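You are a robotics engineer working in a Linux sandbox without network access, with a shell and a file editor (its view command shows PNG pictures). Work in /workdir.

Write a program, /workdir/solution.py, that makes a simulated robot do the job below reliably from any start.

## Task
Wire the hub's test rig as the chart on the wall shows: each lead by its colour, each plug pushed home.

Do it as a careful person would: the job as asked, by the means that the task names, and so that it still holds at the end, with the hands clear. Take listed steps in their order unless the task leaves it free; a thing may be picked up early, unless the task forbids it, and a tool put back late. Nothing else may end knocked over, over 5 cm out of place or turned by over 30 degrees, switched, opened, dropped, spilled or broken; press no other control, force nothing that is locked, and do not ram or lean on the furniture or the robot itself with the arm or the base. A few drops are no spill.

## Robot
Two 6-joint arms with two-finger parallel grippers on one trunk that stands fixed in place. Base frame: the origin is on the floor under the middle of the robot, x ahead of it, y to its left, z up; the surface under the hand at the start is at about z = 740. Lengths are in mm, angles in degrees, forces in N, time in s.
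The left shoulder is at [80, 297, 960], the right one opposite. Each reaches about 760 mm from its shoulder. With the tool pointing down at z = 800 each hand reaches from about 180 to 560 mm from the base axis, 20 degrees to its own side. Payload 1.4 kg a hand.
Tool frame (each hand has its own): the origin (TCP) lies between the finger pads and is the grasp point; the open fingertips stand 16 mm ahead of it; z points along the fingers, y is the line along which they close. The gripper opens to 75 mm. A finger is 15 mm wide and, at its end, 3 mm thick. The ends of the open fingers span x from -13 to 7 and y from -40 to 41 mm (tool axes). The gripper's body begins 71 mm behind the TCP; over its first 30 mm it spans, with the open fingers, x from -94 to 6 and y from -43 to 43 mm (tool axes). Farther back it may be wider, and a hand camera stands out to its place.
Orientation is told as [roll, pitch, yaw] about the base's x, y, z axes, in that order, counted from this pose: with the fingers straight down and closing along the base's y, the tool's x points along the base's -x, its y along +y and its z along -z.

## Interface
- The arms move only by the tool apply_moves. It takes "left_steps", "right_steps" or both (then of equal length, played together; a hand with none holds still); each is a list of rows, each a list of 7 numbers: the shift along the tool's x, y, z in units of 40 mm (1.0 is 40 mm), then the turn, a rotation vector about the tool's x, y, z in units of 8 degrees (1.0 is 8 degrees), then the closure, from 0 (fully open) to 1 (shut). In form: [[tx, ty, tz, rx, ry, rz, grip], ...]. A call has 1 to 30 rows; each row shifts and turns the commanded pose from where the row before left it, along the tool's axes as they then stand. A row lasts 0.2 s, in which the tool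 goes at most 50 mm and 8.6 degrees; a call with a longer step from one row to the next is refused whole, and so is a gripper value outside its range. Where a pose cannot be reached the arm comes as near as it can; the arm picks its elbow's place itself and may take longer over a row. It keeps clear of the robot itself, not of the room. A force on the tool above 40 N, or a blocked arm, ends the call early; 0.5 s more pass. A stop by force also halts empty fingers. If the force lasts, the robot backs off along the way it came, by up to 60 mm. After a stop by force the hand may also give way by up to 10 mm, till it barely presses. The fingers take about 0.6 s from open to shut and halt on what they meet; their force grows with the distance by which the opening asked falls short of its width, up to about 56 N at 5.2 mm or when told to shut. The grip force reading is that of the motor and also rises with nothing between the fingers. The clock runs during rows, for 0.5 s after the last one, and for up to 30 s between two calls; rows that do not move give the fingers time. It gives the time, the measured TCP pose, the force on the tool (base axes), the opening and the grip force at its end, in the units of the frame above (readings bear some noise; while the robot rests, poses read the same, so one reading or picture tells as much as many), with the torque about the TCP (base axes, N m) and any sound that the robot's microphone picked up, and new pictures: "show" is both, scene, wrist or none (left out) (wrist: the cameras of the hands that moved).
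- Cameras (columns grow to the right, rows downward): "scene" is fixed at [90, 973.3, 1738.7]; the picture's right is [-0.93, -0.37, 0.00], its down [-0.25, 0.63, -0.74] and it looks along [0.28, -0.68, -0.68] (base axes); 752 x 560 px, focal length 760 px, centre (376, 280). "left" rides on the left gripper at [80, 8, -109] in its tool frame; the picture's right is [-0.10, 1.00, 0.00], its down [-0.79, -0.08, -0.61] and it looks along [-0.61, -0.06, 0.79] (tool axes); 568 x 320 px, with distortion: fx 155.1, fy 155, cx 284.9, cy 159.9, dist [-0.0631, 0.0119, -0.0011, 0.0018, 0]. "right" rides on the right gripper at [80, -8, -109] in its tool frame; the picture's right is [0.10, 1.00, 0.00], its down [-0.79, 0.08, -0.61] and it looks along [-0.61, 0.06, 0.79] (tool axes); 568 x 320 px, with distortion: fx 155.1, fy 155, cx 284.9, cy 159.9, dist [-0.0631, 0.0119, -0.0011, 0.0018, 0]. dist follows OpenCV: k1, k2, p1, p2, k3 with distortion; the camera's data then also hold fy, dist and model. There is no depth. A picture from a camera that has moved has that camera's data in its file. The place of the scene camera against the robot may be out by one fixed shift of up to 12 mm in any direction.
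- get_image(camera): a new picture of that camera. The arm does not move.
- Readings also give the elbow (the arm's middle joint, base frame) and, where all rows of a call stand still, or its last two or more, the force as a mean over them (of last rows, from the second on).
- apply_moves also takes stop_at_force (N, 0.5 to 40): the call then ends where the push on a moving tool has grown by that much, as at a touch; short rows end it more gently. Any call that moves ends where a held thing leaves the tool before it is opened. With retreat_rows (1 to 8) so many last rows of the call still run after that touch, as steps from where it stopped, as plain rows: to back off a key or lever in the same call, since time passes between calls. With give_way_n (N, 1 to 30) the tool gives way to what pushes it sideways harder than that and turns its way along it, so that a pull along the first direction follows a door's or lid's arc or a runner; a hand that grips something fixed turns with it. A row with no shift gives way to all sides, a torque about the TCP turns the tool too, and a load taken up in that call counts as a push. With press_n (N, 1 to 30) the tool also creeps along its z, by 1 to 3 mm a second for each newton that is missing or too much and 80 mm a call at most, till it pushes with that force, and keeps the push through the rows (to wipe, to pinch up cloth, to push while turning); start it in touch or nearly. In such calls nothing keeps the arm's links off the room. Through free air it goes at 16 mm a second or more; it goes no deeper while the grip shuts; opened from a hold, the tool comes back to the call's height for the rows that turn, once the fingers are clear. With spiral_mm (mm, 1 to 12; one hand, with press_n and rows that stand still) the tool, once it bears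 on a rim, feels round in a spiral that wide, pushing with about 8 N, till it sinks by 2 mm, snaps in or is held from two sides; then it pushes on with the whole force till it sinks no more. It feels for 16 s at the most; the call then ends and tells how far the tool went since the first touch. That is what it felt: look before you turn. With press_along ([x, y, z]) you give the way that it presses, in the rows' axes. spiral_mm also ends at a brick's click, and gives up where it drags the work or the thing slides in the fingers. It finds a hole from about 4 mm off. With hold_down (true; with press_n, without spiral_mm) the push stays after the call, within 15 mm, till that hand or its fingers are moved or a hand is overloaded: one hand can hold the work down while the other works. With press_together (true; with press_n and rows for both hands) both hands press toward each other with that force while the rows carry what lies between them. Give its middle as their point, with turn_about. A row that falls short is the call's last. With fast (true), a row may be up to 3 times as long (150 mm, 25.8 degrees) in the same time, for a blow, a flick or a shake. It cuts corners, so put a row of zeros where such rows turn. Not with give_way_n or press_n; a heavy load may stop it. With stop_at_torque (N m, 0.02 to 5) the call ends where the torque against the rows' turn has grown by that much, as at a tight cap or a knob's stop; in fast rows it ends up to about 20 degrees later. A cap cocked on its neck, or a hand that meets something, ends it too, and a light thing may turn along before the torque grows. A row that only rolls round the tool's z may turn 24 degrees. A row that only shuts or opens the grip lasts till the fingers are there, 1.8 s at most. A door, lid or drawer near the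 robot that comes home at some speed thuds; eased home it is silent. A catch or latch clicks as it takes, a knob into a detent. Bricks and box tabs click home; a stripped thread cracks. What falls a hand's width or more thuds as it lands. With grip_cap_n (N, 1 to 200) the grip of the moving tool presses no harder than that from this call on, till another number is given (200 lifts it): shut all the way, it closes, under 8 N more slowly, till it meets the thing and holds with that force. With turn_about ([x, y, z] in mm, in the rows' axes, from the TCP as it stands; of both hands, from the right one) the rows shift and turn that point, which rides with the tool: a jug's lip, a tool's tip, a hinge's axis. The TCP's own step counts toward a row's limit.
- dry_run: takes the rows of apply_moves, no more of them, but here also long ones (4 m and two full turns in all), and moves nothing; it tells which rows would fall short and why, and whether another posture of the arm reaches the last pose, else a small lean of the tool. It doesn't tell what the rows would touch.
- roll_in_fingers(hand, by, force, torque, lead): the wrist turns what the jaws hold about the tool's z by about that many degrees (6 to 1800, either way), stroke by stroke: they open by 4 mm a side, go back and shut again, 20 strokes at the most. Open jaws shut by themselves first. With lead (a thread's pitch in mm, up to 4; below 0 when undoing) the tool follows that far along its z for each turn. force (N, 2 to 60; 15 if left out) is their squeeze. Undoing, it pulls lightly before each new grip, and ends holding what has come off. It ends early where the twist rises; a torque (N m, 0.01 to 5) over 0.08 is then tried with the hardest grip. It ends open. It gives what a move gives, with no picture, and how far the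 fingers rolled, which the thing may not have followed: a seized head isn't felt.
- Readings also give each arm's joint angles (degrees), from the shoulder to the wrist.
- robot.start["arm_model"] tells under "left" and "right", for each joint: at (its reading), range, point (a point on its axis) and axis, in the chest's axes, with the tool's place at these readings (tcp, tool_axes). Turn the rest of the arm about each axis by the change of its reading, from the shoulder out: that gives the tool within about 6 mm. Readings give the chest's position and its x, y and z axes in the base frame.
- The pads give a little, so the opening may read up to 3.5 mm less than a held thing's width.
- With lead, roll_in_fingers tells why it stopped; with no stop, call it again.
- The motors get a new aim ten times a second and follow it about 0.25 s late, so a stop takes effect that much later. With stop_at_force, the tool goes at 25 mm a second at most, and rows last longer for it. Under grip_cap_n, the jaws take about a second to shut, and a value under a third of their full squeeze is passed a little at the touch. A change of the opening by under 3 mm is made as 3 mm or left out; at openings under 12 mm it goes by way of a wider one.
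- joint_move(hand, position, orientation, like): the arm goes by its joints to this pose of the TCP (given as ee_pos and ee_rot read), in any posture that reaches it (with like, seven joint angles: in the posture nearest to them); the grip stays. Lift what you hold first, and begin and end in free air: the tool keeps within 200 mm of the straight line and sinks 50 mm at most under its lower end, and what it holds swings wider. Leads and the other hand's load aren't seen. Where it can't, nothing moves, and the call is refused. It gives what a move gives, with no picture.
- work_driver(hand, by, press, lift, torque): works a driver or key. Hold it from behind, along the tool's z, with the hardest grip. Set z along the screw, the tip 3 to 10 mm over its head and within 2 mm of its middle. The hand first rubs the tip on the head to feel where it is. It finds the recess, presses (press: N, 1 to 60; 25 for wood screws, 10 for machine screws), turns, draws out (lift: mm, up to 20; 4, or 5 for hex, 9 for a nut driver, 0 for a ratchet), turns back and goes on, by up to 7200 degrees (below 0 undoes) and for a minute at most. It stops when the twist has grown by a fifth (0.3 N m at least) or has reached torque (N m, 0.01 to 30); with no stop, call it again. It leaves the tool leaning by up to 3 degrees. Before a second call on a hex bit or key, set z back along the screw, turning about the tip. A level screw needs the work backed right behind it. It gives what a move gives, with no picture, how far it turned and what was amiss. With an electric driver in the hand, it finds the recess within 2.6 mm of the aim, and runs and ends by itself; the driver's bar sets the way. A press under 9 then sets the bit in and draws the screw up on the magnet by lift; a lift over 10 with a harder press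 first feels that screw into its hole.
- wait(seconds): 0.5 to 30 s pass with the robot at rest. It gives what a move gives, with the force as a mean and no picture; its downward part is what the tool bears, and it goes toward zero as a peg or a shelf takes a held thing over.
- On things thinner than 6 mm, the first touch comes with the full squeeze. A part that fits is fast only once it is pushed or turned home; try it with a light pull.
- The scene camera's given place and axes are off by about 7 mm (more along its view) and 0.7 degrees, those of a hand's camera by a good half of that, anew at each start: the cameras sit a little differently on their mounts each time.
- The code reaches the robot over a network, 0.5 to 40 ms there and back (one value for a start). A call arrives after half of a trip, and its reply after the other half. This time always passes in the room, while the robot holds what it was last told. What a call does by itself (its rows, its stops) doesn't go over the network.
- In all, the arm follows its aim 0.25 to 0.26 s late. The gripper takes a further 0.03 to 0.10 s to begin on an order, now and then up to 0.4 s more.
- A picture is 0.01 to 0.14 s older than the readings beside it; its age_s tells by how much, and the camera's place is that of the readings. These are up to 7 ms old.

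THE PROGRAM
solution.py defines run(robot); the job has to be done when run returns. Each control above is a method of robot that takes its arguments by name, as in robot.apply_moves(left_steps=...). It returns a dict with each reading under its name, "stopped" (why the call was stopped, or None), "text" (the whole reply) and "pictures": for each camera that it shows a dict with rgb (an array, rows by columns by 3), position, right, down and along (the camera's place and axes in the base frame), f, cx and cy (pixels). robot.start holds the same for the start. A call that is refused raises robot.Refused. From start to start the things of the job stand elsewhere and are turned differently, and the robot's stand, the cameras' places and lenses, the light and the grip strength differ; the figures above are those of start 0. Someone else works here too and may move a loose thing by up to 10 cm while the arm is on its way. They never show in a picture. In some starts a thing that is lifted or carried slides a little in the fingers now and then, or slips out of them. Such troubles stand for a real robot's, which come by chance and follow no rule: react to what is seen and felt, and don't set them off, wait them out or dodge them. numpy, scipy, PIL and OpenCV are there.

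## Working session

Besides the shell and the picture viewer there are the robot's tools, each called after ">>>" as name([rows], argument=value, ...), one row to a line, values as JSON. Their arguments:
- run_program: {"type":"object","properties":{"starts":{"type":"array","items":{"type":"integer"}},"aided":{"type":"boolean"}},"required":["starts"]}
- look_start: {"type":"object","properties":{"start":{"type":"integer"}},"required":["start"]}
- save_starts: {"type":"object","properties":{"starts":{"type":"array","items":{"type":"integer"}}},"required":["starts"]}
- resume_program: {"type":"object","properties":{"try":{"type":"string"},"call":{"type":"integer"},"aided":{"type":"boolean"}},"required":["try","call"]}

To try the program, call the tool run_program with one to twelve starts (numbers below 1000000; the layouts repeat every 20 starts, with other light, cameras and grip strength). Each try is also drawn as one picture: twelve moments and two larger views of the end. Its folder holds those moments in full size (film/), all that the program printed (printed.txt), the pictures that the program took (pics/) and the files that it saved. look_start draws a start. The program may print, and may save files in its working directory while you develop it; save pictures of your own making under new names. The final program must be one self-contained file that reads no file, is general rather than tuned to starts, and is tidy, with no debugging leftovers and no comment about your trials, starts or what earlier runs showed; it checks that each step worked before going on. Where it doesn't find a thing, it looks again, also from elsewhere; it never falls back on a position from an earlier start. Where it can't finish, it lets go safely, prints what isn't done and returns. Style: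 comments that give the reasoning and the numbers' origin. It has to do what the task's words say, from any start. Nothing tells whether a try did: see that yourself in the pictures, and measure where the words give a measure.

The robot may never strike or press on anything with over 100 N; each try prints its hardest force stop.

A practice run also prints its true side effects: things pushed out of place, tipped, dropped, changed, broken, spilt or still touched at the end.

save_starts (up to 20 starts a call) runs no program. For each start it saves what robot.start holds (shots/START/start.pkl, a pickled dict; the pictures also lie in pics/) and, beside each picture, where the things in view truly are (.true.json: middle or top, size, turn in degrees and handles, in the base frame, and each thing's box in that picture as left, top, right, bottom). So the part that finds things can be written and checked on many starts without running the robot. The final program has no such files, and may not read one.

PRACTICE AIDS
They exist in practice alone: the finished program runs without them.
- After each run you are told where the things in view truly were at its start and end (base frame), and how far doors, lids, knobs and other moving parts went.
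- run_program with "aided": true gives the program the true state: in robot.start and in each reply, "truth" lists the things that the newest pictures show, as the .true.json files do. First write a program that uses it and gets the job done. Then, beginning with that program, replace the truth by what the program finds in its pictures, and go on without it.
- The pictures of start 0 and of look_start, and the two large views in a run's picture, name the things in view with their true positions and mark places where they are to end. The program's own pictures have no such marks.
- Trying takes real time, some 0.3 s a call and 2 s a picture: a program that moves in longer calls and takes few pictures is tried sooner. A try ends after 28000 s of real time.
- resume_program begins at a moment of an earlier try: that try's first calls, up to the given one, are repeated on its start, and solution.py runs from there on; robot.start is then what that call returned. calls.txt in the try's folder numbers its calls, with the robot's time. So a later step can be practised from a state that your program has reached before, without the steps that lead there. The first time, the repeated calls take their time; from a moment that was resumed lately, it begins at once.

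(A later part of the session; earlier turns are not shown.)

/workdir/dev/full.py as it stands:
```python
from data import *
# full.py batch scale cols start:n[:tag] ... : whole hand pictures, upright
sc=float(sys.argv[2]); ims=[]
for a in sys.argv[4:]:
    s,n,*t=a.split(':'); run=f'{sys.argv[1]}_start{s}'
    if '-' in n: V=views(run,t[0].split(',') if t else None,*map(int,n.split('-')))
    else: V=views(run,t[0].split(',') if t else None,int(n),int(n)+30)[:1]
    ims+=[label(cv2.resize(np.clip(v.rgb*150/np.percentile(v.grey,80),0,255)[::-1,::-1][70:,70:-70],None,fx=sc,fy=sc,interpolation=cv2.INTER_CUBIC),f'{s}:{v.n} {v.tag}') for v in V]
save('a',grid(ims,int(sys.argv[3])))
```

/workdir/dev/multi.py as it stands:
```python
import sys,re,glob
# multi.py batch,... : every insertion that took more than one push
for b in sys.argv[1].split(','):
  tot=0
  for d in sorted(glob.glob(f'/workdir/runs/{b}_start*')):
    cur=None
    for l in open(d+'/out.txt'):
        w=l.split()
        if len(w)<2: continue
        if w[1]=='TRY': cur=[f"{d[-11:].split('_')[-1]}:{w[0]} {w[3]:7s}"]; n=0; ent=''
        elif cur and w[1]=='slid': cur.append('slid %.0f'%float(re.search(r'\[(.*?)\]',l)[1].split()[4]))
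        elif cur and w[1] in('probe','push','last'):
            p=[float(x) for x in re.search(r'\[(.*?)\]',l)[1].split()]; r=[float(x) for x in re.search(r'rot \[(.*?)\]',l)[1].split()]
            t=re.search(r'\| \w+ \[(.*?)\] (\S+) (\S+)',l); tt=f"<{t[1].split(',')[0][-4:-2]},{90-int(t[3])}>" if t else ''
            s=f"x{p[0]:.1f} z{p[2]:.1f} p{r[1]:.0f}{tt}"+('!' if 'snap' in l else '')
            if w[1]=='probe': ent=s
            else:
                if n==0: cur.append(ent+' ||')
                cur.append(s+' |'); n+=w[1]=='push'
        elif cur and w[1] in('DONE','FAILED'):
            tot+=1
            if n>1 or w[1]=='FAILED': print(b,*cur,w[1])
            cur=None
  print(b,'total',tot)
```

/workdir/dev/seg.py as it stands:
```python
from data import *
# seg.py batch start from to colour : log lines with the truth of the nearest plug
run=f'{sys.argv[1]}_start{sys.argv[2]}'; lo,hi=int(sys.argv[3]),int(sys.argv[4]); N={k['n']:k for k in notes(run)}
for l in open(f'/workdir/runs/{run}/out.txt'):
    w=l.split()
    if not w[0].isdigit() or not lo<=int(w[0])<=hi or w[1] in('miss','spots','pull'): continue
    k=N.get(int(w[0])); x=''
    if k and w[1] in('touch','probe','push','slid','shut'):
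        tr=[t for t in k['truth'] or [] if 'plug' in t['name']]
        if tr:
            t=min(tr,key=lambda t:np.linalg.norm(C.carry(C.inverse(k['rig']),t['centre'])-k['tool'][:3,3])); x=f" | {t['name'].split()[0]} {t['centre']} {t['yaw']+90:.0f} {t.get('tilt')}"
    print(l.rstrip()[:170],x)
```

>>> run_program(starts=[20,29,31,38,33,28,21,23,30,32,36,27], aided=true)

```text
start 20: the program ran to its end; ended at 975 s after 812 calls; force stops 0; side effects: none; picture: runs/022_start20/film.png
truly, at the start (base frame, mm): black test lead middle [289.0, 411.0, 743.0]; black round plug middle [388.0, 429.0, 745.0], turned -90.0 degrees; black round plug middle [377.0, 388.0, 745.0], turned -89.0 degrees; orange test lead middle [282.0, 359.0, 744.0]; orange network plug middle [377.0, 343.0, 746.0], turned -110.0 degrees; orange network plug middle [363.0, 305.0, 746.0], turned -113.0 degrees; grey test lead middle [277.0, 232.0, 742.0]; grey wide plug middle [388.0, 227.0, 744.0], turned -103.0 degrees; grey narrow plug middle [378.0, 188.0, 743.0], turned -103.0 degrees; white test lead middle [353.0, 138.0, 742.0]; white round plug middle [448.0, 130.0, 745.0], turned -107.0 degrees; white round plug middle [437.0, 91.0, 745.0], turned -107.0 degrees; green test lead middle [252.0, 79.0, 742.0]; green wide plug middle [362.0, 73.0, 744.0], turned -103.0 degrees; green narrow plug middle [352.0, 35.0, 743.0], turned -103.0 degrees; red test lead middle [314.0, -99.0, 743.0]
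truly, at the end (base frame, mm): black test lead middle [386.0, 291.0, 778.0]; black round plug middle [478.0, 341.0, 788.0], turned -90.0 degrees; black round plug middle [478.0, 241.0, 788.0], turned -90.0 degrees; orange test lead middle [387.0, 407.0, 769.0]; orange network plug middle [479.0, 437.0, 788.0], turned -90.0 degrees; orange network plug middle [479.0, 377.0, 788.0], turned -90.0 degrees; grey test lead middle [384.0, 206.0, 766.0]; grey wide plug middle [477.0, 305.0, 788.0], turned -90.0 degrees; grey narrow plug middle [476.0, 105.0, 788.0], turned -90.0 degrees; white test lead middle [386.0, 169.0, 769.0]; white round plug middle [478.0, 201.0, 788.0], turned -90.0 degrees; white round plug middle [478.0, 135.0, 788.0], turned -90.0 degrees; green test lead middle [376.0, -26.0, 766.0]; green wide plug middle [477.0, 45.0, 788.0], turned -90.0 degrees; green narrow plug middle [476.0, -96.0, 788.0], turned -90.0 degrees; red test lead middle [392.0, -45.0, 767.0]

start 29: the program ran to its end; ended at 870 s after 732 calls; force stops 0; side effects: none; picture: runs/022_start29/film.png
truly, at the start (base frame, mm): black test lead middle [360.0, 204.0, 742.0]; black round plug middle [423.0, 276.0, 745.0], turned -54.0 degrees; black round plug middle [447.0, 243.0, 745.0], turned -54.0 degrees; orange test lead middle [318.0, 98.0, 743.0]; orange network plug middle [399.0, 153.0, 746.0], turned -69.0 degrees; orange network plug middle [414.0, 117.0, 746.0], turned -67.0 degrees; grey test lead middle [344.0, 70.0, 743.0]; grey wide plug middle [455.0, 79.0, 744.0], turned -91.0 degrees; grey narrow plug middle [447.0, 40.0, 743.0], turned -94.0 degrees; white test lead middle [330.0, -46.0, 744.0]; white round plug middle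 [419.0, -8.0, 745.0], turned -75.0 degrees; white round plug middle [425.0, -50.0, 746.0], turned -87.0 degrees; green test lead middle [381.0, -77.0, 742.0]; green wide plug middle [491.0, -95.0, 744.0], turned -110.0 degrees; green narrow plug middle [475.0, -132.0, 743.0], turned -110.0 degrees; red test lead middle [347.0, -205.0, 742.0]
truly, at the end (base frame, mm): black test lead middle [440.0, 142.0, 767.0]; black round plug middle [528.0, 191.0, 788.0], turned -90.0 degrees; black round plug middle [528.0, 91.0, 788.0], turned -89.0 degrees; orange test lead middle [448.0, 227.0, 767.0]; orange network plug middle [530.0, 287.0, 788.0], turned -90.0 degrees; orange network plug middle [529.0, 227.0, 788.0], turned -90.0 degrees; grey test lead middle [450.0, 90.0, 763.0]; grey wide plug middle [527.0, 155.0, 788.0], turned -90.0 degrees; grey narrow plug middle [526.0, -43.0, 787.0], turned -97.0 degrees; white test lead middle [446.0, 28.0, 764.0]; white round plug middle [528.0, 51.0, 788.0], turned -91.0 degrees; white round plug middle [526.0, -14.0, 788.0], turned -93.0 degrees; green test lead middle [426.0, -176.0, 767.0]; green wide plug middle [527.0, -105.0, 789.0], turned -90.0 degrees; green narrow plug middle [526.0, -246.0, 788.0], turned -90.0 degrees; red test lead middle [443.0, -196.0, 766.0]

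start 31: the program ran to its end; ended at 1430 s after 1196 calls; force stops 0; side effects: none; picture: runs/022_start31/film.png
truly, at the start (base frame, mm): black test lead middle [293.0, 185.0, 744.0]; black round plug middle [360.0, 253.0, 745.0], turned 141.0 degrees; black round plug middle [367.0, 235.0, 746.0], turned 117.0 degrees; orange test lead middle [271.0, 156.0, 743.0]; orange network plug middle [357.0, 184.0, 746.0], turned -89.0 degrees; orange network plug middle [373.0, 156.0, 746.0], turned -84.0 degrees; grey test lead middle [297.0, 80.0, 742.0]; grey wide plug middle [404.0, 106.0, 744.0], turned -87.0 degrees; grey narrow plug middle [405.0, 66.0, 743.0], turned -87.0 degrees; white test lead middle [322.0, 9.0, 742.0]; white round plug middle [418.0, 9.0, 745.0], turned -102.0 degrees; white round plug middle [409.0, -30.0, 745.0], turned -102.0 degrees; green test lead middle [250.0, -135.0, 743.0]; green wide plug middle [344.0, -77.0, 744.0], turned -69.0 degrees; green narrow plug middle [357.0, -114.0, 743.0], turned -69.0 degrees; red test lead middle [261.0, -150.0, 744.0]
truly, at the end (base frame, mm): black test lead middle [398.0, 149.0, 777.0]; black round plug middle [478.0, 191.0, 788.0], turned 90.0 degrees; black round plug middle [478.0, 91.0, 788.0], turned 90.0 degrees; orange test lead middle [387.0, 257.0, 768.0]; orange network plug middle [479.0, 287.0, 788.0], turned -90.0 degrees; orange network plug middle [479.0, 227.0, 788.0], turned -90.0 degrees; grey test lead middle [385.0, 56.0, 764.0]; grey wide plug middle [478.0, 155.0, 788.0], turned -90.0 degrees; grey narrow plug middle [476.0, -45.0, 788.0], turned -90.0 degrees; white test lead middle [387.0, 20.0, 768.0]; white round plug middle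 [478.0, 51.0, 788.0], turned -90.0 degrees; white round plug middle [478.0, -15.0, 788.0], turned -90.0 degrees; green test lead middle [313.0, -130.0, 757.0]; green wide plug middle [478.0, -105.0, 788.0], turned -90.0 degrees; green narrow plug middle [289.0, -203.0, 746.0], turned -66.0 degrees; red test lead middle [393.0, -193.0, 761.0]
Not done: the green lead is not in tester A.

start 38: the program ran to its end; ended at 699 s after 603 calls; force stops 0; side effects: none; picture: runs/022_start38/film.png
truly, at the start (base frame, mm): black test lead middle [358.0, 403.0, 742.0]; black round plug middle [447.0, 439.0, 745.0], turned -80.0 degrees; black round plug middle [454.0, 400.0, 745.0], turned -80.0 degrees; orange test lead middle [358.0, 266.0, 742.0]; orange network plug middle [437.0, 323.0, 746.0], turned -66.0 degrees; orange network plug middle [453.0, 287.0, 746.0], turned -66.0 degrees; grey test lead middle [288.0, 177.0, 742.0]; grey wide plug middle [389.0, 223.0, 744.0], turned -76.0 degrees; grey narrow plug middle [397.0, 184.0, 743.0], turned -76.0 degrees; white test lead middle [394.0, 102.0, 743.0]; white round plug middle [469.0, 162.0, 745.0], turned -63.0 degrees; white round plug middle [488.0, 126.0, 745.0], turned -64.0 degrees; green test lead middle [326.0, 105.0, 746.0]; green wide plug middle [430.0, 68.0, 745.0], turned -117.0 degrees; green narrow plug middle [405.0, 28.0, 743.0], turned -125.0 degrees; red test lead middle [345.0, -105.0, 742.0]
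truly, at the end (base frame, mm): black test lead middle [444.0, 285.0, 779.0]; black round plug middle [528.0, 341.0, 787.0], turned 102.0 degrees; black round plug middle [528.0, 241.0, 788.0], turned 90.0 degrees; orange test lead middle [437.0, 407.0, 769.0]; orange network plug middle [530.0, 437.0, 788.0], turned -90.0 degrees; orange network plug middle [529.0, 377.0, 788.0], turned -90.0 degrees; grey test lead middle [435.0, 205.0, 766.0]; grey wide plug middle [528.0, 305.0, 788.0], turned -90.0 degrees; grey narrow plug middle [526.0, 105.0, 788.0], turned -90.0 degrees; white test lead middle [435.0, 169.0, 775.0]; white round plug middle [528.0, 201.0, 788.0], turned -90.0 degrees; white round plug middle [528.0, 135.0, 788.0], turned -90.0 degrees; green test lead middle [426.0, -25.0, 766.0]; green wide plug middle [527.0, 45.0, 788.0], turned -90.0 degrees; green narrow plug middle [526.0, -96.0, 788.0], turned -90.0 degrees; red test lead middle [442.0, -46.0, 767.0]

start 33: the program ran to its end; ended at 905 s after 784 calls; force stops 0; side effects: none; picture: runs/022_start33/film.png
truly, at the start (base frame, mm): black test lead middle [311.0, 242.0, 746.0]; black round plug middle [346.0, 325.0, 745.0], turned 160.0 degrees; black round plug middle [386.0, 300.0, 745.0], turned 125.0 degrees; orange test lead middle [339.0, 246.0, 753.0]; orange network plug middle [432.0, 252.0, 747.0], turned -102.0 degrees; orange network plug middle [432.0, 217.0, 747.0], turned -25.0 degrees; grey test lead middle [313.0, 176.0, 743.0]; grey wide plug middle [420.0, 151.0, 744.0], turned -113.0 degrees; grey narrow plug middle [405.0, 115.0, 743.0], turned -114.0 degrees; white test lead middle [300.0, 22.0, 742.0]; white round plug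 middle [394.0, 40.0, 745.0], turned -91.0 degrees; white round plug middle [393.0, 0.0, 745.0], turned -91.0 degrees; green test lead middle [381.0, -99.0, 742.0]; green wide plug middle [469.0, -32.0, 744.0], turned -61.0 degrees; green narrow plug middle [486.0, -68.0, 743.0], turned -64.0 degrees; red test lead middle [379.0, -135.0, 743.0]
truly, at the end (base frame, mm): black test lead middle [452.0, 210.0, 763.0]; black round plug middle [528.0, 141.0, 788.0], turned 89.0 degrees; black round plug middle [528.0, 241.0, 788.0], turned 90.0 degrees; orange test lead middle [443.0, 303.0, 772.0]; orange network plug middle [529.0, 337.0, 788.0], turned 90.0 degrees; orange network plug middle [529.0, 277.0, 788.0], turned 89.0 degrees; grey test lead middle [436.0, 104.0, 761.0]; grey wide plug middle [527.0, 205.0, 787.0], turned -88.0 degrees; grey narrow plug middle [526.0, 5.0, 788.0], turned -90.0 degrees; white test lead middle [437.0, 69.0, 769.0]; white round plug middle [528.0, 101.0, 788.0], turned -90.0 degrees; white round plug middle [528.0, 35.0, 788.0], turned -91.0 degrees; green test lead middle [426.0, -126.0, 766.0]; green wide plug middle [527.0, -55.0, 788.0], turned -90.0 degrees; green narrow plug middle [526.0, -196.0, 788.0], turned -90.0 degrees; red test lead middle [443.0, -147.0, 764.0]

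start 28: the program ran to its end; ended at 743 s after 655 calls; force stops 0; side effects: none; picture: runs/022_start28/film.png
truly, at the start (base frame, mm): black test lead middle [357.0, 243.0, 742.0]; black round plug middle [452.0, 262.0, 745.0], turned -90.0 degrees; black round plug middle [449.0, 222.0, 745.0], turned -90.0 degrees; orange test lead middle [258.0, 224.0, 744.0]; orange network plug middle [354.0, 212.0, 748.0], turned -110.0 degrees; orange network plug middle [345.0, 184.0, 746.0], turned -101.0 degrees; grey test lead middle [337.0, 134.0, 742.0]; grey wide plug middle [447.0, 144.0, 744.0], turned -96.0 degrees; grey narrow plug middle [441.0, 104.0, 743.0], turned -96.0 degrees; white test lead middle [347.0, 21.0, 742.0]; white round plug middle [443.0, 28.0, 745.0], turned -98.0 degrees; white round plug middle [438.0, -11.0, 745.0], turned -98.0 degrees; green test lead middle [290.0, -67.0, 742.0]; green wide plug middle [400.0, -57.0, 744.0], turned -95.0 degrees; green narrow plug middle [395.0, -97.0, 743.0], turned -95.0 degrees; red test lead middle [252.0, -211.0, 745.0]
truly, at the end (base frame, mm): black test lead middle [391.0, 190.0, 771.0]; black round plug middle [478.0, 141.0, 788.0], turned 90.0 degrees; black round plug middle [478.0, 241.0, 788.0], turned 90.0 degrees; orange test lead middle [387.0, 307.0, 767.0]; orange network plug middle [479.0, 337.0, 787.0], turned -90.0 degrees; orange network plug middle [479.0, 277.0, 788.0], turned -90.0 degrees; grey test lead middle [384.0, 105.0, 765.0]; grey wide plug middle [477.0, 205.0, 788.0], turned -90.0 degrees; grey narrow plug middle [476.0, 5.0, 788.0], turned -90.0 degrees; white test lead middle [386.0, 70.0, 770.0]; white round plug middle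 [478.0, 101.0, 788.0], turned -90.0 degrees; white round plug middle [478.0, 36.0, 788.0], turned -92.0 degrees; green test lead middle [376.0, -126.0, 767.0]; green wide plug middle [477.0, -55.0, 788.0], turned -89.0 degrees; green narrow plug middle [476.0, -196.0, 788.0], turned -90.0 degrees; red test lead middle [389.0, -139.0, 770.0]

start 21: the program ran to its end; ended at 655 s after 599 calls; force stops 0; side effects: none; picture: runs/022_start21/film.png
truly, at the start (base frame, mm): black test lead middle [274.0, 283.0, 742.0]; black round plug middle [370.0, 273.0, 745.0], turned -108.0 degrees; black round plug middle [358.0, 235.0, 745.0], turned -108.0 degrees; orange test lead middle [297.0, 204.0, 742.0]; orange network plug middle [384.0, 162.0, 746.0], turned -128.0 degrees; orange network plug middle [360.0, 130.0, 746.0], turned -128.0 degrees; grey test lead middle [384.0, 30.0, 742.0]; grey wide plug middle [473.0, 94.0, 744.0], turned -65.0 degrees; grey narrow plug middle [491.0, 58.0, 743.0], turned -66.0 degrees; white test lead middle [360.0, -29.0, 744.0]; white round plug middle [455.0, -26.0, 745.0], turned -97.0 degrees; white round plug middle [451.0, -61.0, 745.0], turned -103.0 degrees; green test lead middle [318.0, -121.0, 742.0]; green wide plug middle [427.0, -100.0, 744.0], turned -84.0 degrees; green narrow plug middle [425.0, -139.0, 743.0], turned -89.0 degrees; red test lead middle [334.0, -180.0, 742.0]
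truly, at the end (base frame, mm): black test lead middle [444.0, 153.0, 764.0]; black round plug middle [528.0, 191.0, 788.0], turned -90.0 degrees; black round plug middle [528.0, 91.0, 788.0], turned -91.0 degrees; orange test lead middle [437.0, 257.0, 768.0]; orange network plug middle [530.0, 287.0, 788.0], turned -90.0 degrees; orange network plug middle [530.0, 227.0, 788.0], turned -90.0 degrees; grey test lead middle [435.0, 55.0, 765.0]; grey wide plug middle [528.0, 155.0, 788.0], turned -90.0 degrees; grey narrow plug middle [526.0, -45.0, 788.0], turned -90.0 degrees; white test lead middle [436.0, 20.0, 770.0]; white round plug middle [528.0, 51.0, 788.0], turned -90.0 degrees; white round plug middle [528.0, -14.0, 788.0], turned -93.0 degrees; green test lead middle [426.0, -176.0, 766.0]; green wide plug middle [528.0, -105.0, 788.0], turned -90.0 degrees; green narrow plug middle [526.0, -246.0, 788.0], turned -90.0 degrees; red test lead middle [443.0, -196.0, 766.0]

start 23: the program ran to its end; ended at 912 s after 808 calls; force stops 0; side effects: none; picture: runs/022_start23/film.png
truly, at the start (base frame, mm): black test lead middle [373.0, 305.0, 742.0]; black round plug middle [464.0, 335.0, 745.0], turned -84.0 degrees; black round plug middle [468.0, 295.0, 745.0], turned -84.0 degrees; orange test lead middle [332.0, 177.0, 743.0]; orange network plug middle [423.0, 209.0, 746.0], turned -83.0 degrees; orange network plug middle [429.0, 170.0, 746.0], turned -83.0 degrees; grey test lead middle [303.0, 139.0, 743.0]; grey wide plug middle [405.0, 117.0, 744.0], turned -118.0 degrees; grey narrow plug middle [402.0, 85.0, 743.0], turned -108.0 degrees; white test lead middle [354.0, 6.0, 742.0]; white round plug middle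 [445.0, 36.0, 745.0], turned -84.0 degrees; white round plug middle [449.0, -4.0, 745.0], turned -84.0 degrees; green test lead middle [319.0, -51.0, 742.0]; green wide plug middle [427.0, -38.0, 744.0], turned -94.0 degrees; green narrow plug middle [427.0, -79.0, 743.0], turned -97.0 degrees; red test lead middle [314.0, -107.0, 742.0]
truly, at the end (base frame, mm): black test lead middle [442.0, 186.0, 772.0]; black round plug middle [528.0, 241.0, 788.0], turned -90.0 degrees; black round plug middle [528.0, 141.0, 788.0], turned -89.0 degrees; orange test lead middle [439.0, 297.0, 765.0]; orange network plug middle [529.0, 337.0, 788.0], turned -89.0 degrees; orange network plug middle [529.0, 277.0, 788.0], turned -90.0 degrees; grey test lead middle [437.0, 112.0, 765.0]; grey wide plug middle [527.0, 205.0, 788.0], turned -90.0 degrees; grey narrow plug middle [526.0, 5.0, 788.0], turned -90.0 degrees; white test lead middle [437.0, 68.0, 768.0]; white round plug middle [528.0, 101.0, 788.0], turned -90.0 degrees; white round plug middle [528.0, 35.0, 788.0], turned -90.0 degrees; green test lead middle [426.0, -126.0, 766.0]; green wide plug middle [528.0, -55.0, 788.0], turned -90.0 degrees; green narrow plug middle [526.0, -196.0, 788.0], turned -90.0 degrees; red test lead middle [443.0, -147.0, 766.0]

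start 30: the program ran to its end; ended at 769 s after 708 calls; force stops 1, the hardest at 40 N; side effects: none; picture: runs/022_start30/film.png
truly, at the start (base frame, mm): black test lead middle [228.0, 408.0, 742.0]; black round plug middle [316.0, 368.0, 745.0], turned -127.0 degrees; black round plug middle [292.0, 336.0, 745.0], turned -127.0 degrees; orange test lead middle [233.0, 243.0, 742.0]; orange network plug middle [324.0, 277.0, 746.0], turned -81.0 degrees; orange network plug middle [330.0, 238.0, 746.0], turned -81.0 degrees; grey test lead middle [266.0, 177.0, 742.0]; grey wide plug middle [375.0, 195.0, 744.0], turned -91.0 degrees; grey narrow plug middle [373.0, 155.0, 743.0], turned -91.0 degrees; white test lead middle [258.0, 85.0, 742.0]; white round plug middle [354.0, 91.0, 745.0], turned -99.0 degrees; white round plug middle [348.0, 51.0, 745.0], turned -99.0 degrees; green test lead middle [249.0, -18.0, 743.0]; green wide plug middle [358.0, -1.0, 744.0], turned -83.0 degrees; green narrow plug middle [356.0, -33.0, 743.0], turned -91.0 degrees; red test lead middle [272.0, -73.0, 742.0]
truly, at the end (base frame, mm): black test lead middle [394.0, 244.0, 779.0]; black round plug middle [478.0, 191.0, 788.0], turned -89.0 degrees; black round plug middle [478.0, 291.0, 788.0], turned 89.0 degrees; orange test lead middle [387.0, 357.0, 769.0]; orange network plug middle [479.0, 387.0, 788.0], turned -90.0 degrees; orange network plug middle [479.0, 327.0, 788.0], turned -90.0 degrees; grey test lead middle [385.0, 155.0, 766.0]; grey wide plug middle [477.0, 255.0, 788.0], turned -90.0 degrees; grey narrow plug middle [476.0, 55.0, 788.0], turned -90.0 degrees; white test lead middle [386.0, 119.0, 770.0]; white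 round plug middle [478.0, 151.0, 788.0], turned -90.0 degrees; white round plug middle [478.0, 85.0, 788.0], turned -90.0 degrees; green test lead middle [376.0, -76.0, 766.0]; green wide plug middle [478.0, -5.0, 788.0], turned -90.0 degrees; green narrow plug middle [476.0, -146.0, 788.0], turned -90.0 degrees; red test lead middle [445.0, -105.0, 759.0]
The left arm goes on from its measured pose: it found no way there; nothing moved

start 32: the program ran to its end; ended at 764 s after 659 calls; force stops 1, the hardest at 40 N; side effects: none; picture: runs/022_start32/film.png
truly, at the start (base frame, mm): black test lead middle [393.0, 300.0, 742.0]; black round plug middle [489.0, 300.0, 745.0], turned -102.0 degrees; black round plug middle [480.0, 261.0, 745.0], turned -102.0 degrees; orange test lead middle [344.0, 148.0, 742.0]; orange network plug middle [440.0, 164.0, 746.0], turned -93.0 degrees; orange network plug middle [438.0, 124.0, 746.0], turned -93.0 degrees; grey test lead middle [283.0, -46.0, 742.0]; grey wide plug middle [391.0, -22.0, 744.0], turned -88.0 degrees; grey narrow plug middle [391.0, -62.0, 743.0], turned -88.0 degrees; white test lead middle [383.0, 75.0, 742.0]; white round plug middle [476.0, 51.0, 745.0], turned -117.0 degrees; white round plug middle [458.0, 15.0, 745.0], turned -117.0 degrees; green test lead middle [382.0, -127.0, 743.0]; green wide plug middle [487.0, -91.0, 744.0], turned -81.0 degrees; green narrow plug middle [492.0, -131.0, 743.0], turned -84.0 degrees; red test lead middle [311.0, -150.0, 742.0]
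truly, at the end (base frame, mm): black test lead middle [443.0, 124.0, 775.0]; black round plug middle [528.0, 191.0, 788.0], turned -96.0 degrees; black round plug middle [528.0, 91.0, 788.0], turned 90.0 degrees; orange test lead middle [437.0, 257.0, 769.0]; orange network plug middle [530.0, 287.0, 788.0], turned -90.0 degrees; orange network plug middle [530.0, 227.0, 788.0], turned -90.0 degrees; grey test lead middle [437.0, 66.0, 764.0]; grey wide plug middle [527.0, 155.0, 789.0], turned -90.0 degrees; grey narrow plug middle [526.0, -45.0, 788.0], turned -90.0 degrees; white test lead middle [436.0, 17.0, 771.0]; white round plug middle [528.0, 51.0, 788.0], turned -90.0 degrees; white round plug middle [528.0, -15.0, 788.0], turned -90.0 degrees; green test lead middle [426.0, -176.0, 766.0]; green wide plug middle [528.0, -105.0, 788.0], turned -90.0 degrees; green narrow plug middle [526.0, -246.0, 788.0], turned -90.0 degrees; red test lead middle [442.0, -200.0, 764.0]

start 36: the program ran to its end; ended at 696 s after 614 calls; force stops 0; side effects: none; picture: runs/022_start36/film.png
truly, at the start (base frame, mm): black test lead middle [256.0, 178.0, 742.0]; black round plug middle [349.0, 200.0, 745.0], turned -89.0 degrees; black round plug middle [350.0, 160.0, 745.0], turned -89.0 degrees; orange test lead middle [248.0, 51.0, 742.0]; orange network plug middle [345.0, 63.0, 746.0], turned -95.0 degrees; orange network plug middle [342.0, 24.0, 746.0], turned -95.0 degrees; grey test lead middle [316.0, -27.0, 743.0]; grey wide plug middle [413.0, 25.0, 744.0], turned -69.0 degrees; grey narrow plug middle [412.0, 16.0, 752.0], turned -55.0 degrees; white test lead middle [387.0, -49.0, 743.0]; white round plug middle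 [486.0, -68.0, 745.0], turned -106.0 degrees; white round plug middle [461.0, -100.0, 745.0], turned -111.0 degrees; green test lead middle [301.0, -130.0, 742.0]; green wide plug middle [411.0, -132.0, 744.0], turned -102.0 degrees; green narrow plug middle [402.0, -171.0, 743.0], turned -102.0 degrees; red test lead middle [298.0, -292.0, 742.0]
truly, at the end (base frame, mm): black test lead middle [436.0, 92.0, 778.0]; black round plug middle [528.0, 141.0, 788.0], turned -90.0 degrees; black round plug middle [528.0, 41.0, 788.0], turned -90.0 degrees; orange test lead middle [437.0, 207.0, 770.0]; orange network plug middle [529.0, 237.0, 788.0], turned -90.0 degrees; orange network plug middle [529.0, 177.0, 788.0], turned -90.0 degrees; grey test lead middle [435.0, 5.0, 766.0]; grey wide plug middle [527.0, 105.0, 788.0], turned -90.0 degrees; grey narrow plug middle [526.0, -95.0, 788.0], turned -90.0 degrees; white test lead middle [434.0, -32.0, 786.0]; white round plug middle [528.0, 1.0, 788.0], turned -89.0 degrees; white round plug middle [528.0, -66.0, 788.0], turned -88.0 degrees; green test lead middle [426.0, -226.0, 766.0]; green wide plug middle [528.0, -155.0, 788.0], turned -90.0 degrees; green narrow plug middle [526.0, -296.0, 788.0], turned -90.0 degrees; red test lead middle [443.0, -246.0, 766.0]

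start 27: the program ran to its end; ended at 640 s after 558 calls; force stops 0; side effects: none; picture: runs/022_start27/film.png
truly, at the start (base frame, mm): black test lead middle [291.0, 172.0, 743.0]; black round plug middle [364.0, 233.0, 745.0], turned -62.0 degrees; black round plug middle [384.0, 199.0, 745.0], turned -62.0 degrees; orange test lead middle [287.0, 135.0, 743.0]; orange network plug middle [388.0, 132.0, 746.0], turned -98.0 degrees; orange network plug middle [370.0, 95.0, 746.0], turned -101.0 degrees; grey test lead middle [318.0, 0.0, 745.0]; grey wide plug middle [417.0, 43.0, 744.0], turned -81.0 degrees; grey narrow plug middle [429.0, 5.0, 744.0], turned -80.0 degrees; white test lead middle [327.0, -18.0, 743.0]; white round plug middle [417.0, -45.0, 745.0], turned -119.0 degrees; white round plug middle [403.0, -79.0, 745.0], turned -116.0 degrees; green test lead middle [315.0, -133.0, 742.0]; green wide plug middle [425.0, -125.0, 744.0], turned -97.0 degrees; green narrow plug middle [419.0, -165.0, 743.0], turned -97.0 degrees; red test lead middle [390.0, -209.0, 742.0]
truly, at the end (base frame, mm): black test lead middle [439.0, 89.0, 766.0]; black round plug middle [528.0, 141.0, 787.0], turned -91.0 degrees; black round plug middle [528.0, 41.0, 788.0], turned -90.0 degrees; orange test lead middle [438.0, 206.0, 766.0]; orange network plug middle [529.0, 237.0, 788.0], turned -90.0 degrees; orange network plug middle [529.0, 177.0, 788.0], turned -90.0 degrees; grey test lead middle [442.0, 12.0, 763.0]; grey wide plug middle [527.0, 105.0, 788.0], turned -90.0 degrees; grey narrow plug middle [526.0, -95.0, 787.0], turned -91.0 degrees; white test lead middle [440.0, -31.0, 768.0]; white round plug middle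 [528.0, 1.0, 787.0], turned -88.0 degrees; white round plug middle [528.0, -65.0, 788.0], turned -90.0 degrees; green test lead middle [426.0, -226.0, 765.0]; green wide plug middle [528.0, -155.0, 788.0], turned -90.0 degrees; green narrow plug middle [526.0, -296.0, 788.0], turned -90.0 degrees; red test lead middle [443.0, -247.0, 765.0]
```

```bash
cd /workdir; cp -r src old/src022; python3 dev/story.py 022 31 29 30
```

```text
== 31
38 hub4/ (-52,-551,2) ROOM:red11 R[-13/25] c1.0 g11.2 >(-50,-647,2)
51 hub4/ (-52,-551,2) ROOM:red42 R[-13/25] c1.2 g14.6 >(-50,-614,2)
64 tC/ (-125,-496,-16) R[-13/25] c1.1 g11.2 >(-65,-566,-16)
81 hub1/ (-79,-460,-13) R g14.6 t tpP! DONE@106
110 tC (-69,-569,-49) R g11.2 tpP! DONE@133
137 tA/ (-148,-499,-106)
139 LIFT (-152 25 False 0.72 [-157.28 -546.64   69.55]) (12 27) g0.0 LAND ([-179.22 -452.57 -106.11] [-170.   -350.5    93.55]) [-191.31 -506.11  -30.28]
169 hub2 (-90,-484,-3)
173 LIFT (-104 -5 False 1.21 [-193.81 -488.75    8.91]) (27) g1.2 LAND ([-100.  -374.5    0. ]) [-201.77 -384.53  -32.  ]
203 tA/ (-126,-444,-60)
205 LIFT (-152 -5 False 0.83 [-231.71 -420.74   47.92]) (27 27) g0.0 LAND ([-120.   -390.5   -72.39] [-111.47 -329.36   97.02]) [-217.53 -344.05  -32.  ]
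244 tA (-134,-382,109) R[-13/10r] c1.5~ g0.0h5
257 tA/ (-130,-385,106) R[-13/10r] c2.5~ g5.9 >(-65,-418,85)^
284 tA (-57,-422,87) R[-44/25] c1.2~ g1.6 >(-127,-558,92)^
301 hub2/ (-120,-437,-3) R[-44/10] c1.3~ g0.9 >(-160,-435,-3)
316 hub2/ (-157,-436,-6) L[-13/10] c2.2 g14.9 >(-95,-380,-6)
335 hub2/ (-93,-380,-2) R~ g14.6 tpPP!L DONE@438
364 tA (-113,-553,40) R~ g5.9 >(-95,-581,20)
379 tA (-101,-566,33) R~ g5.9 >(-65,-497,20)^
394 tA (-68,-491,59) R~ g12.4
406 tA (-74,-484,71) R c1.5~ g5.9 >(-65,-533,20)^
421 tA (-78,-511,70) R~ g5.9 >(-95,-581,20)^
436 tA (-95,-583,15) R~ g6.2h2 >(-95,-617,12)
453 PULL hub2True14.60 w6 tpP! DONE@605
484 hub4/ (-47,-620,-7) R g14.6 tpP! DONE@632
508 tB (-54,-651,-50) R g11.2 tp tpP! DONE@664
538 hub3/ (-76,-675,-14) R g14.6 t tpP! DONE@692
564 tD (-98,-690,-71) R g11.2 tp tp tpP! DONE@732
607 netLAN/ (-122,-103,1) L[-13/25] c1.1 g13.0 >(-65,-9,1)
620 netLAN/ (-63,-9,4) L g12.7 tpP! DONE@781
646 pcLAN (-102,-142,-55) L g12.7 tpP! DONE@806
669 sup5V/ (-60,-281,-12) ROOM:grey13 L[-13/25] c0.9 g8.4 >(-78,-369,-13)
682 sup5V/ (-60,-280,-4) ROOM:grey50 L[-13/25] c0.9 g8.4 >(-57,-343,-4)
695 hubHOST/ (-71,-220,3) R g11.2 tpP! DONE@864
720 pcUSB (-74,-176,41) L g14.6 tpP! DONE@894
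743 sup5V/ (-59,-345,-16) L g8.4 tpP! DONE@918
764 hub5V (-79,-378,-53) L g8.7 t t FAIL(g8.7) w6 >(-80,-338,0)^
796 hub5V (-89,-354,-50) L g8.4 tpP! DONE@984
828 sup12V/ (-104,-35,-8)
830 LIFT (-104 -5 False 1.13 [-204.6    26.95   -6.24]) (21 20) g1.6 LAND ([-102.84 -136.26   -7.8 ] [-100.    -82.     -3.24]) [-202.29  -74.4   -32.  ]
856 sup12V/ (-84,-98,-15) L g8.4 tpP! DONE@1038
878 pc12V (-121,-70,98) L[-13/25r] c1.2 g8.4 >(-95,-96,55)
891 pc12V (-101,-94,84) L[-13/25] c0.9 g8.4 >(-65,-96,20)
904 pc12V (-77,-86,66) L g8.1 tpP! DONE@1100
943 tA (-191,-489,36) R[-13/-5] c1.3 g5.9 >(-95,-629,20)^
956 tA (-88,-632,7) R g5.9 >(-65,-646,7)
969 tA (-65,-632,9) R g5.9 >(-65,-646,9)
986 tA (-94,-625,12) R g5.9 >(-110,-603,12)
999 tA (-111,-588,26) R c0.5 g5.9 >(-125,-629,20)^
1012 tA (-121,-636,-2) R[-13/25] c1.1 g5.9 >(-95,-662,-2)
1027 PULL hub2True14.60 w6 tpP! DONE@1260
1059 tA (-205,-521,6) R[-176/-5r] c1.8 g0.9 >(-203,-481,6)
1074 tA (-203,-516,-22) R[-176/-5r] c1.8~ g1.9 >(-206,-497,-23)
1089 tA (-202,-504,-23) R[-176/-5r] c1.8~ g1.6 >(-205,-484,-24)
1104 tA (-202,-493,-26) R[-176/-5r] c1.9~ g1.6 >(-205,-472,-26)
1119 tA (-202,-481,-25) R[-176/-5r] c1.8~ g1.9 >(-205,-461,-26)
1134 tA (-202,-471,-29) R[-152/10r] c1.7~ g1.9 >(-202,-450,-28)
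1151 PULL hub2True14.60 w6 tpP! DONE@1403 END 15 1425.10
== 29
38 hub4/ (-95,-543,12) ROOM:red24 R[-13/25] c1.1 g14.8 >(-127,-557,12)
51 tA/ (-52,-424,-20) ROOM:red26 R[-13/25] c0.9 g14.8 >(-50,-303,-19)
68 tA/ (-52,-424,-20) ROOM:red50 R[-13/25] c1.0 g11.2 >(-64,-361,-20)
81 hub1/ (-72,-470,1) R g14.8 tpP! DONE@103
105 tC (-71,-514,-38) R g11.2 tpP! DONE@128
128 tA/ (-63,-360,-19) R g11.2 t tpP! DONE@158
155 hub2 (-58,-281,30) R g14.8 tpP! DONE@183
179 hub4/ (-125,-555,10) R g14.8 tpP! DONE@209
201 tB (-89,-589,-44) R g11.2 tpP! DONE@233
223 hub3/ (-136,-629,15) R g14.8 tpP! DONE@261
247 tD (-134,-665,-73) R g11.2 tpP! DONE@289
271 netLAN/ (-131,-130,22) L g12.8 tpP! DONE@318
293 pcLAN (-92,-175,-58) L c0.7 g13.2 tpPPP!L DONE@354
323 hub5V/ (-97,-334,-10)
329 hubHOST/ (-100,-205,-77) R[-68/40r] c1.3~ g0.4 >(-106,-186,-78)
346 hubHOST/ (-117,-217,-69) R[-13/-5] c1.1 g11.4 >(-110,-287,-20)
361 pcUSB/ (-80,-203,-72) L g14.8 t tpPP!L DONE@453
396 hubHOST (-138,-230,-65) R[-13/10] c1.0 g11.4 >(-80,-300,-20)
409 hubHOST (-103,-290,-66) R[-13/25] c1.0 g11.2 >(-65,-332,-20)
422 hubHOST (-88,-309,-61) R[-13/25] c0.9 g11.2 >(-65,-272,-20)
435 hubHOST (-75,-277,-47) R g11.2 tpP! DONE@536
475 hub5V (-101,-338,-21) L c0.8 HIGH
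499 hub5V (-103,-344,-9) L c0.9 g8.4 tpP! DONE@620
527 sup5V (-51,-363,-71) L[-44/25] c3.2 HIGH
539 sup5V (-52,-364,-76) L[-176/25] c3.4~ g0.8 >(-141,-339,-78)^
558 sup5V (-47,-375,-61) R[-44/25] c1.3 g1.6 >(-85,-364,-61)
573 sup5V (-102,-381,-90) L g8.4 tpP! DONE@712
605 pc12V (-107,-3,31)
607 LIFT (-176 25 True 0.65 [-238.05 -110.83   97.16]) (27) g1.0 LAND ([-140.   -146.     15.58]) [-294.49 -207.65  -30.28]
633 pc12V/ (-140,-172,-2)
635 LIFT (-128 -5 False 0.99 [-243.99 -227.44   11.62]) (19 23) g1.6 LAND ([-149.81 -114.8   -15.62] [-140.   -146.     15.62]) [-262.23 -143.2   -32.  ]
661 pc12V/ (-134,-168,-35) L g8.6 tpP! DONE@811
686 sup12V (-158,-195,-48) L g8.4 tpP! DONE@844 END 16 865.40
== 30
38 hub3/ (-46,-550,18) ROOM:red21 R c1.1 g11.2 >(-50,-644,18)
51 hub3/ (-54,-558,24) ROOM:red37 R[-13/25] c1.1 g14.8 >(-57,-607,24)
64 tA/ (-120,-419,0)
68 hub1/ (-97,-485,-22) R g14.8 t t tpP! DONE@98
103 tC (-114,-526,-54) R g11.2 tpP! DONE@125
126 tA/ (-121,-419,-2) R g11.2 <133 reach> t tpP! DONE@161
160 hub2 (-118,-375,59) R g14.8 tpP! DONE@186
183 hub4/ (-121,-567,-1) R <188  the force on the tool> g16.7
194 hub4/ (-120,-568,-2) R c1.3 g14.8 t tpP! DONE@234
228 tB (-125,-614,-60) R g11.2 tp tpP! DONE@266
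258 hub3/ (-58,-606,20) R g14.8 tpP! DONE@290
278 tD (-56,-651,-69) R HIGH
288 tD (-55,-651,-70) R c1.3 g11.2 tpP! DONE@329
310 netLAN/ (-155,-108,9) L[-13/10] c1.1 g13.0 >(-80,-38,9)
325 netLAN/ (-80,-37,5) L g12.8 tpP! DONE@381
356 pcLAN (-139,-160,-78) L g12.8 tp tpP! DONE@418
389 sup5V/ (-123,-298,-9) ROOM:grey5 L[-13/25] c1.0 g8.6 >(-127,-312,-9)
402 hubHOST/ (-104,-232,-1) L g11.2 tpP! DONE@458
427 pcUSB (-102,-186,49) L g14.8 t tpP! DONE@490
458 sup5V/ (-127,-312,-12) L g8.4 tpP! DONE@515
481 hub5V (-132,-353,-71) L g8.6 tpP! DONE@541
505 sup12V/ (-188,-59,-38)
509 LIFT (-80 -5 False 1.30 [-228.3    20.94  -36.54]) (15 27) g2.1 LAND ([-109.3  -138.17   -0.64] [-110.    -98.      0.64]) [-188.6   -98.88  -32.  ]
553 pc12V (-136,-42,59)
557 LIFT (-140 -5 False 0.91 [-238.33  -69.57  -43.1 ]) (27) g1.5 LAND ([-110. -138.    0.]) [-187.03  -65.65  -32.  ]
589 sup12V/ (-190,-106,-95) L[-13/25] c1.1 g1.9
603 pc12V (-109,-44,2)
607 LIFT (-104 -5 False 1.26 [-212.2   -36.11   -7.39]) (20) g1.9 LAND ([-110. -138.    0.]) [-211.81 -127.89  -32.  ]
641 sup12V/ (-153,-153,-51) L g8.2 <648 reach> tpP! DONE@716
667 pc12V (-113,-148,55) L g8.6 tpP! DONE@744 END 16 764.40
```

```bash
cd /workdir && python3 dev/multi.py 022; grep -h -E "AGAIN|PULL|halt" runs/022_start*/out.txt | cut -c1-150; for s in 20 29 31 38 33 28 21 23 30 32 36 27; do echo $s $(grep -c DONE runs/022_start$s/out.txt) $(grep -c INSPECT runs/022_start$s/out.txt) $(grep END runs/022_start$s/out.txt); done
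```

```text
022 start20:758 round   slid 3 FAILED
022 start21:556 round   slid 2 x0.0 z1.8 p2 || x1.3 z1.6 p0 | x6.8 z1.5 p-7! | x6.8 z1.5 p-7! | DONE
022 start27:434 round   slid -1 x1.7 z0.3 p0 || x3.1 z0.1 p2 | x7.5 z-1.4 p-5! | x7.4 z-1.4 p-4! | DONE
022 start28:353 network slid -0 x3.0 z-1.6 p2 || x4.4 z-1.9 p3 | x3.9 z-3.8 p10 | x10.3 z-3.5 p-3! | x10.9 z-3.5 p-3! | DONE
022 start29:299 network slid -3 x-1.3 z-0.8 p1 || x3.2 z-0.9 p2 | x3.1 z-2.4 p8 | x8.2 z-2.4 p-5! | x8.2 z-2.4 p-4! | DONE
022 start29:367 wide    slid -7 x-1.5 z0.8 p2 || x1.3 z0.6 p2 | x4.6 z0.3 p-4! | x4.5 z0.3 p-4! | DONE
022 start31:343 wide    slid 3 x0.9 z0.8 p3 || x3.0 z0.5 p2 | x7.7 z0.1 p-5! | x7.7 z0.1 p-4! | DONE
022 start31:770 round   slid 0 FAILED
022 start32:594 round   slid 4 FAILED
022 start33:314 network slid -4 x-1.3 z2.7 p4 || x1.4 z2.5 p-1 | x7.4 z2.3 p-8! | x7.4 z2.3 p-7! | DONE
022 start38:121 wide    slid 4 x-0.1 z1.7 p1 || x2.3 z1.5 p-1 | x6.2 z1.3 p-8! | x6.2 z1.4 p-8! | DONE
022 total 199
422 PULL hub HOST True 11.30
133 halt right (right hand out of reach, approached as far as the arm can: row 2 (row 2: the arm would meet the robot's body; short by 6.0 mm and 0.0 
188 halt right (stopped in row 1 (right hand): the force on the tool passed its limit at 40 N (the readings are from after the stop); the commanded po
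648 halt left (left hand out of reach, approached as far as the arm can: row 9 (row 9: the arm would meet the robot's body; short by 3.0 mm and 6.0 de
453 PULL hub 2 True 14.60
1027 PULL hub 2 True 14.60
1151 PULL hub 2 True 14.60
656 halt left (stopped in row 10 (left hand): the force on the tool passed its limit at 40 N (the readings are from after the stop); the commanded pos
658 AGAIN supply 5 V True 8.50
687 PULL computer 12 V True 8.30
600 halt left (stopped in row 12 (left hand): the arm was blocked; the commanded pose is now the measured one)
602 AGAIN supply 5 V True 8.60
20 16 16 811 END 16 969.70
29 16 16 731 END 16 865.40
31 18 30 1195 END 15 1425.10
38 16 16 602 END 16 694.80
33 17 16 783 END 16 900.40
28 16 16 654 END 16 738.10
21 16 16 598 END 16 650.30
23 17 16 807 END 16 907.10
30 16 16 707 END 16 764.40
32 16 16 658 END 16 759.10
36 16 16 613 END 16 691.80
27 16 16 557 END 16 635.90
```

```bash
cd /workdir/dev && python3 seg.py 022 31 940 1030 | cut -c1-220; python3 full.py 022 1.3 3 31:954-1012:hover,lay,shut
```

```text
943 SIGHT tester A (([-190.76 -488.86   36.18] 9.15 5)) truth ((wide (478.00 -105.00 788.00) 0.00 90) (narrow (289.00 -211.00 746.00) 28.00 90)) 
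943 free [ 0.59 -0.39 -0.72] -0.63 -5.15 -0.32 
943 GRASP right (-13.20 -5 False) 1.33 
947 down [0.12 0.29 0.13] [-1.55 -1.43 -0.21] [-0.6 -0.5  5.1] 
949 shut True 5.90 -0.21  | green [288.0, -210.0, 746.0] 107 91
949 ASIDE [ -95. -629.   20.] False True 
956 SIGHT tester A (([ -87.93 -631.76    6.86] 8.91 5)) truth ((wide (478.00 -105.00 788.00) 0.00 90) (narrow (389.00 -348.00 747.00) 4.00 90)) 
956 free [ 0.62 -1.41 -1.88] -0.77 -11.93 1.57 
956 GRASP right (-13.20 40.00 False) 0.07 
960 down [ 0.11 -0.13  0.07] [-1.5   0.34 -0.28] [-2.2 -0.5  7.7] 
962 shut True 5.90 -0.17  | green [390.0, -346.0, 747.0] 180 90
962 ASIDE [ -65.   -645.76    6.86] True True 
969 SIGHT tester A (([ -65.34 -632.32    9.28] 9.54 18)) truth ((wide (478.00 -105.00 788.00) 0.00 90) (narrow (412.00 -349.00 747.00) 7.00 90)) 
969 free [ 0.25 -1.16 -1.5 ] -0.26 -10.67 1.28 
969 GRASP right (-13.20 40.00 False) 0.08 
973 down [ 0.09 -0.04  0.08] [-1.72 -0.94 -0.08] [-2.3 -1.   5.9] 
975 shut True 5.90 -0.03  | green [413.0, -349.0, 748.0] 99 93
975 ASIDE [ -65.   -646.32    9.28] True True 
986 SIGHT tester A (([ -93.53 -624.95   12.36] 8.99 5)) truth ((wide (478.00 -105.00 788.00) 0.00 90) (narrow (384.00 -343.00 747.00) 10.00 90)) 
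986 free [ 0.73 -1.75 -2.27] -0.48 -12.52 1.03 
986 GRASP right (-13.20 40.00 False) 0.13 
990 down [0.38 0.16 0.09] [-2.21 -0.23 -0.1 ] [-2.7 -0.6  8.2] 
992 shut True 5.90 -0.19  | green [384.0, -340.0, 747.0] -90 90
992 ASIDE [-110.   -602.95   12.36] True True 
999 SIGHT tester A (([-110.9  -588.17   26.41] 10.95 5)) truth ((wide (478.00 -105.00 788.00) 0.00 90) (narrow (368.00 -309.00 747.00) 24.00 90)) 
999 free [ 0.73 -1.56 -2.24] -0.12 -12.30 0.11 
999 GRASP right (-13.20 40.00 False) 0.53 
1003 down [0.15 0.11 0.04] [-0.62 -0.22 -0.32] [-3.  -2.9  9.6] 
1005 shut True 5.90 -0.33  | green [368.0, -307.0, 746.0] 211 90
1005 ASIDE [-125. -629.   20.] False True 
1012 SIGHT tester A (([-121.46 -636.37   -1.71] 8.63 5)) truth ((wide (478.00 -105.00 788.00) 0.00 90) (narrow (355.00 -351.00 747.00) -3.00 90)) 
1012 free [-0.03 -1.08 -1.49] 0.16 -10.08 1.06 
1012 GRASP right (-13.20 25 False) 1.06 
1016 down [-0.18  0.56  0.09] [-3.92  2.1  -0.61] [-2.5  0.3  7.9] 
1018 shut True 5.90 -0.48  | green [357.0, -349.0, 747.0] 133 91
1018 ASIDE [ -95.   -662.37   -1.71] True True 
1025 down [-0.08  0.12  0.09] [-0.66  0.05 -2.93] [-1.  -0.6  2.8] 
1027 PULL hub 2 True 14.60 
1028 withdraw 6 [4.35 3.91 2.23] 14.60 snappop 
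```

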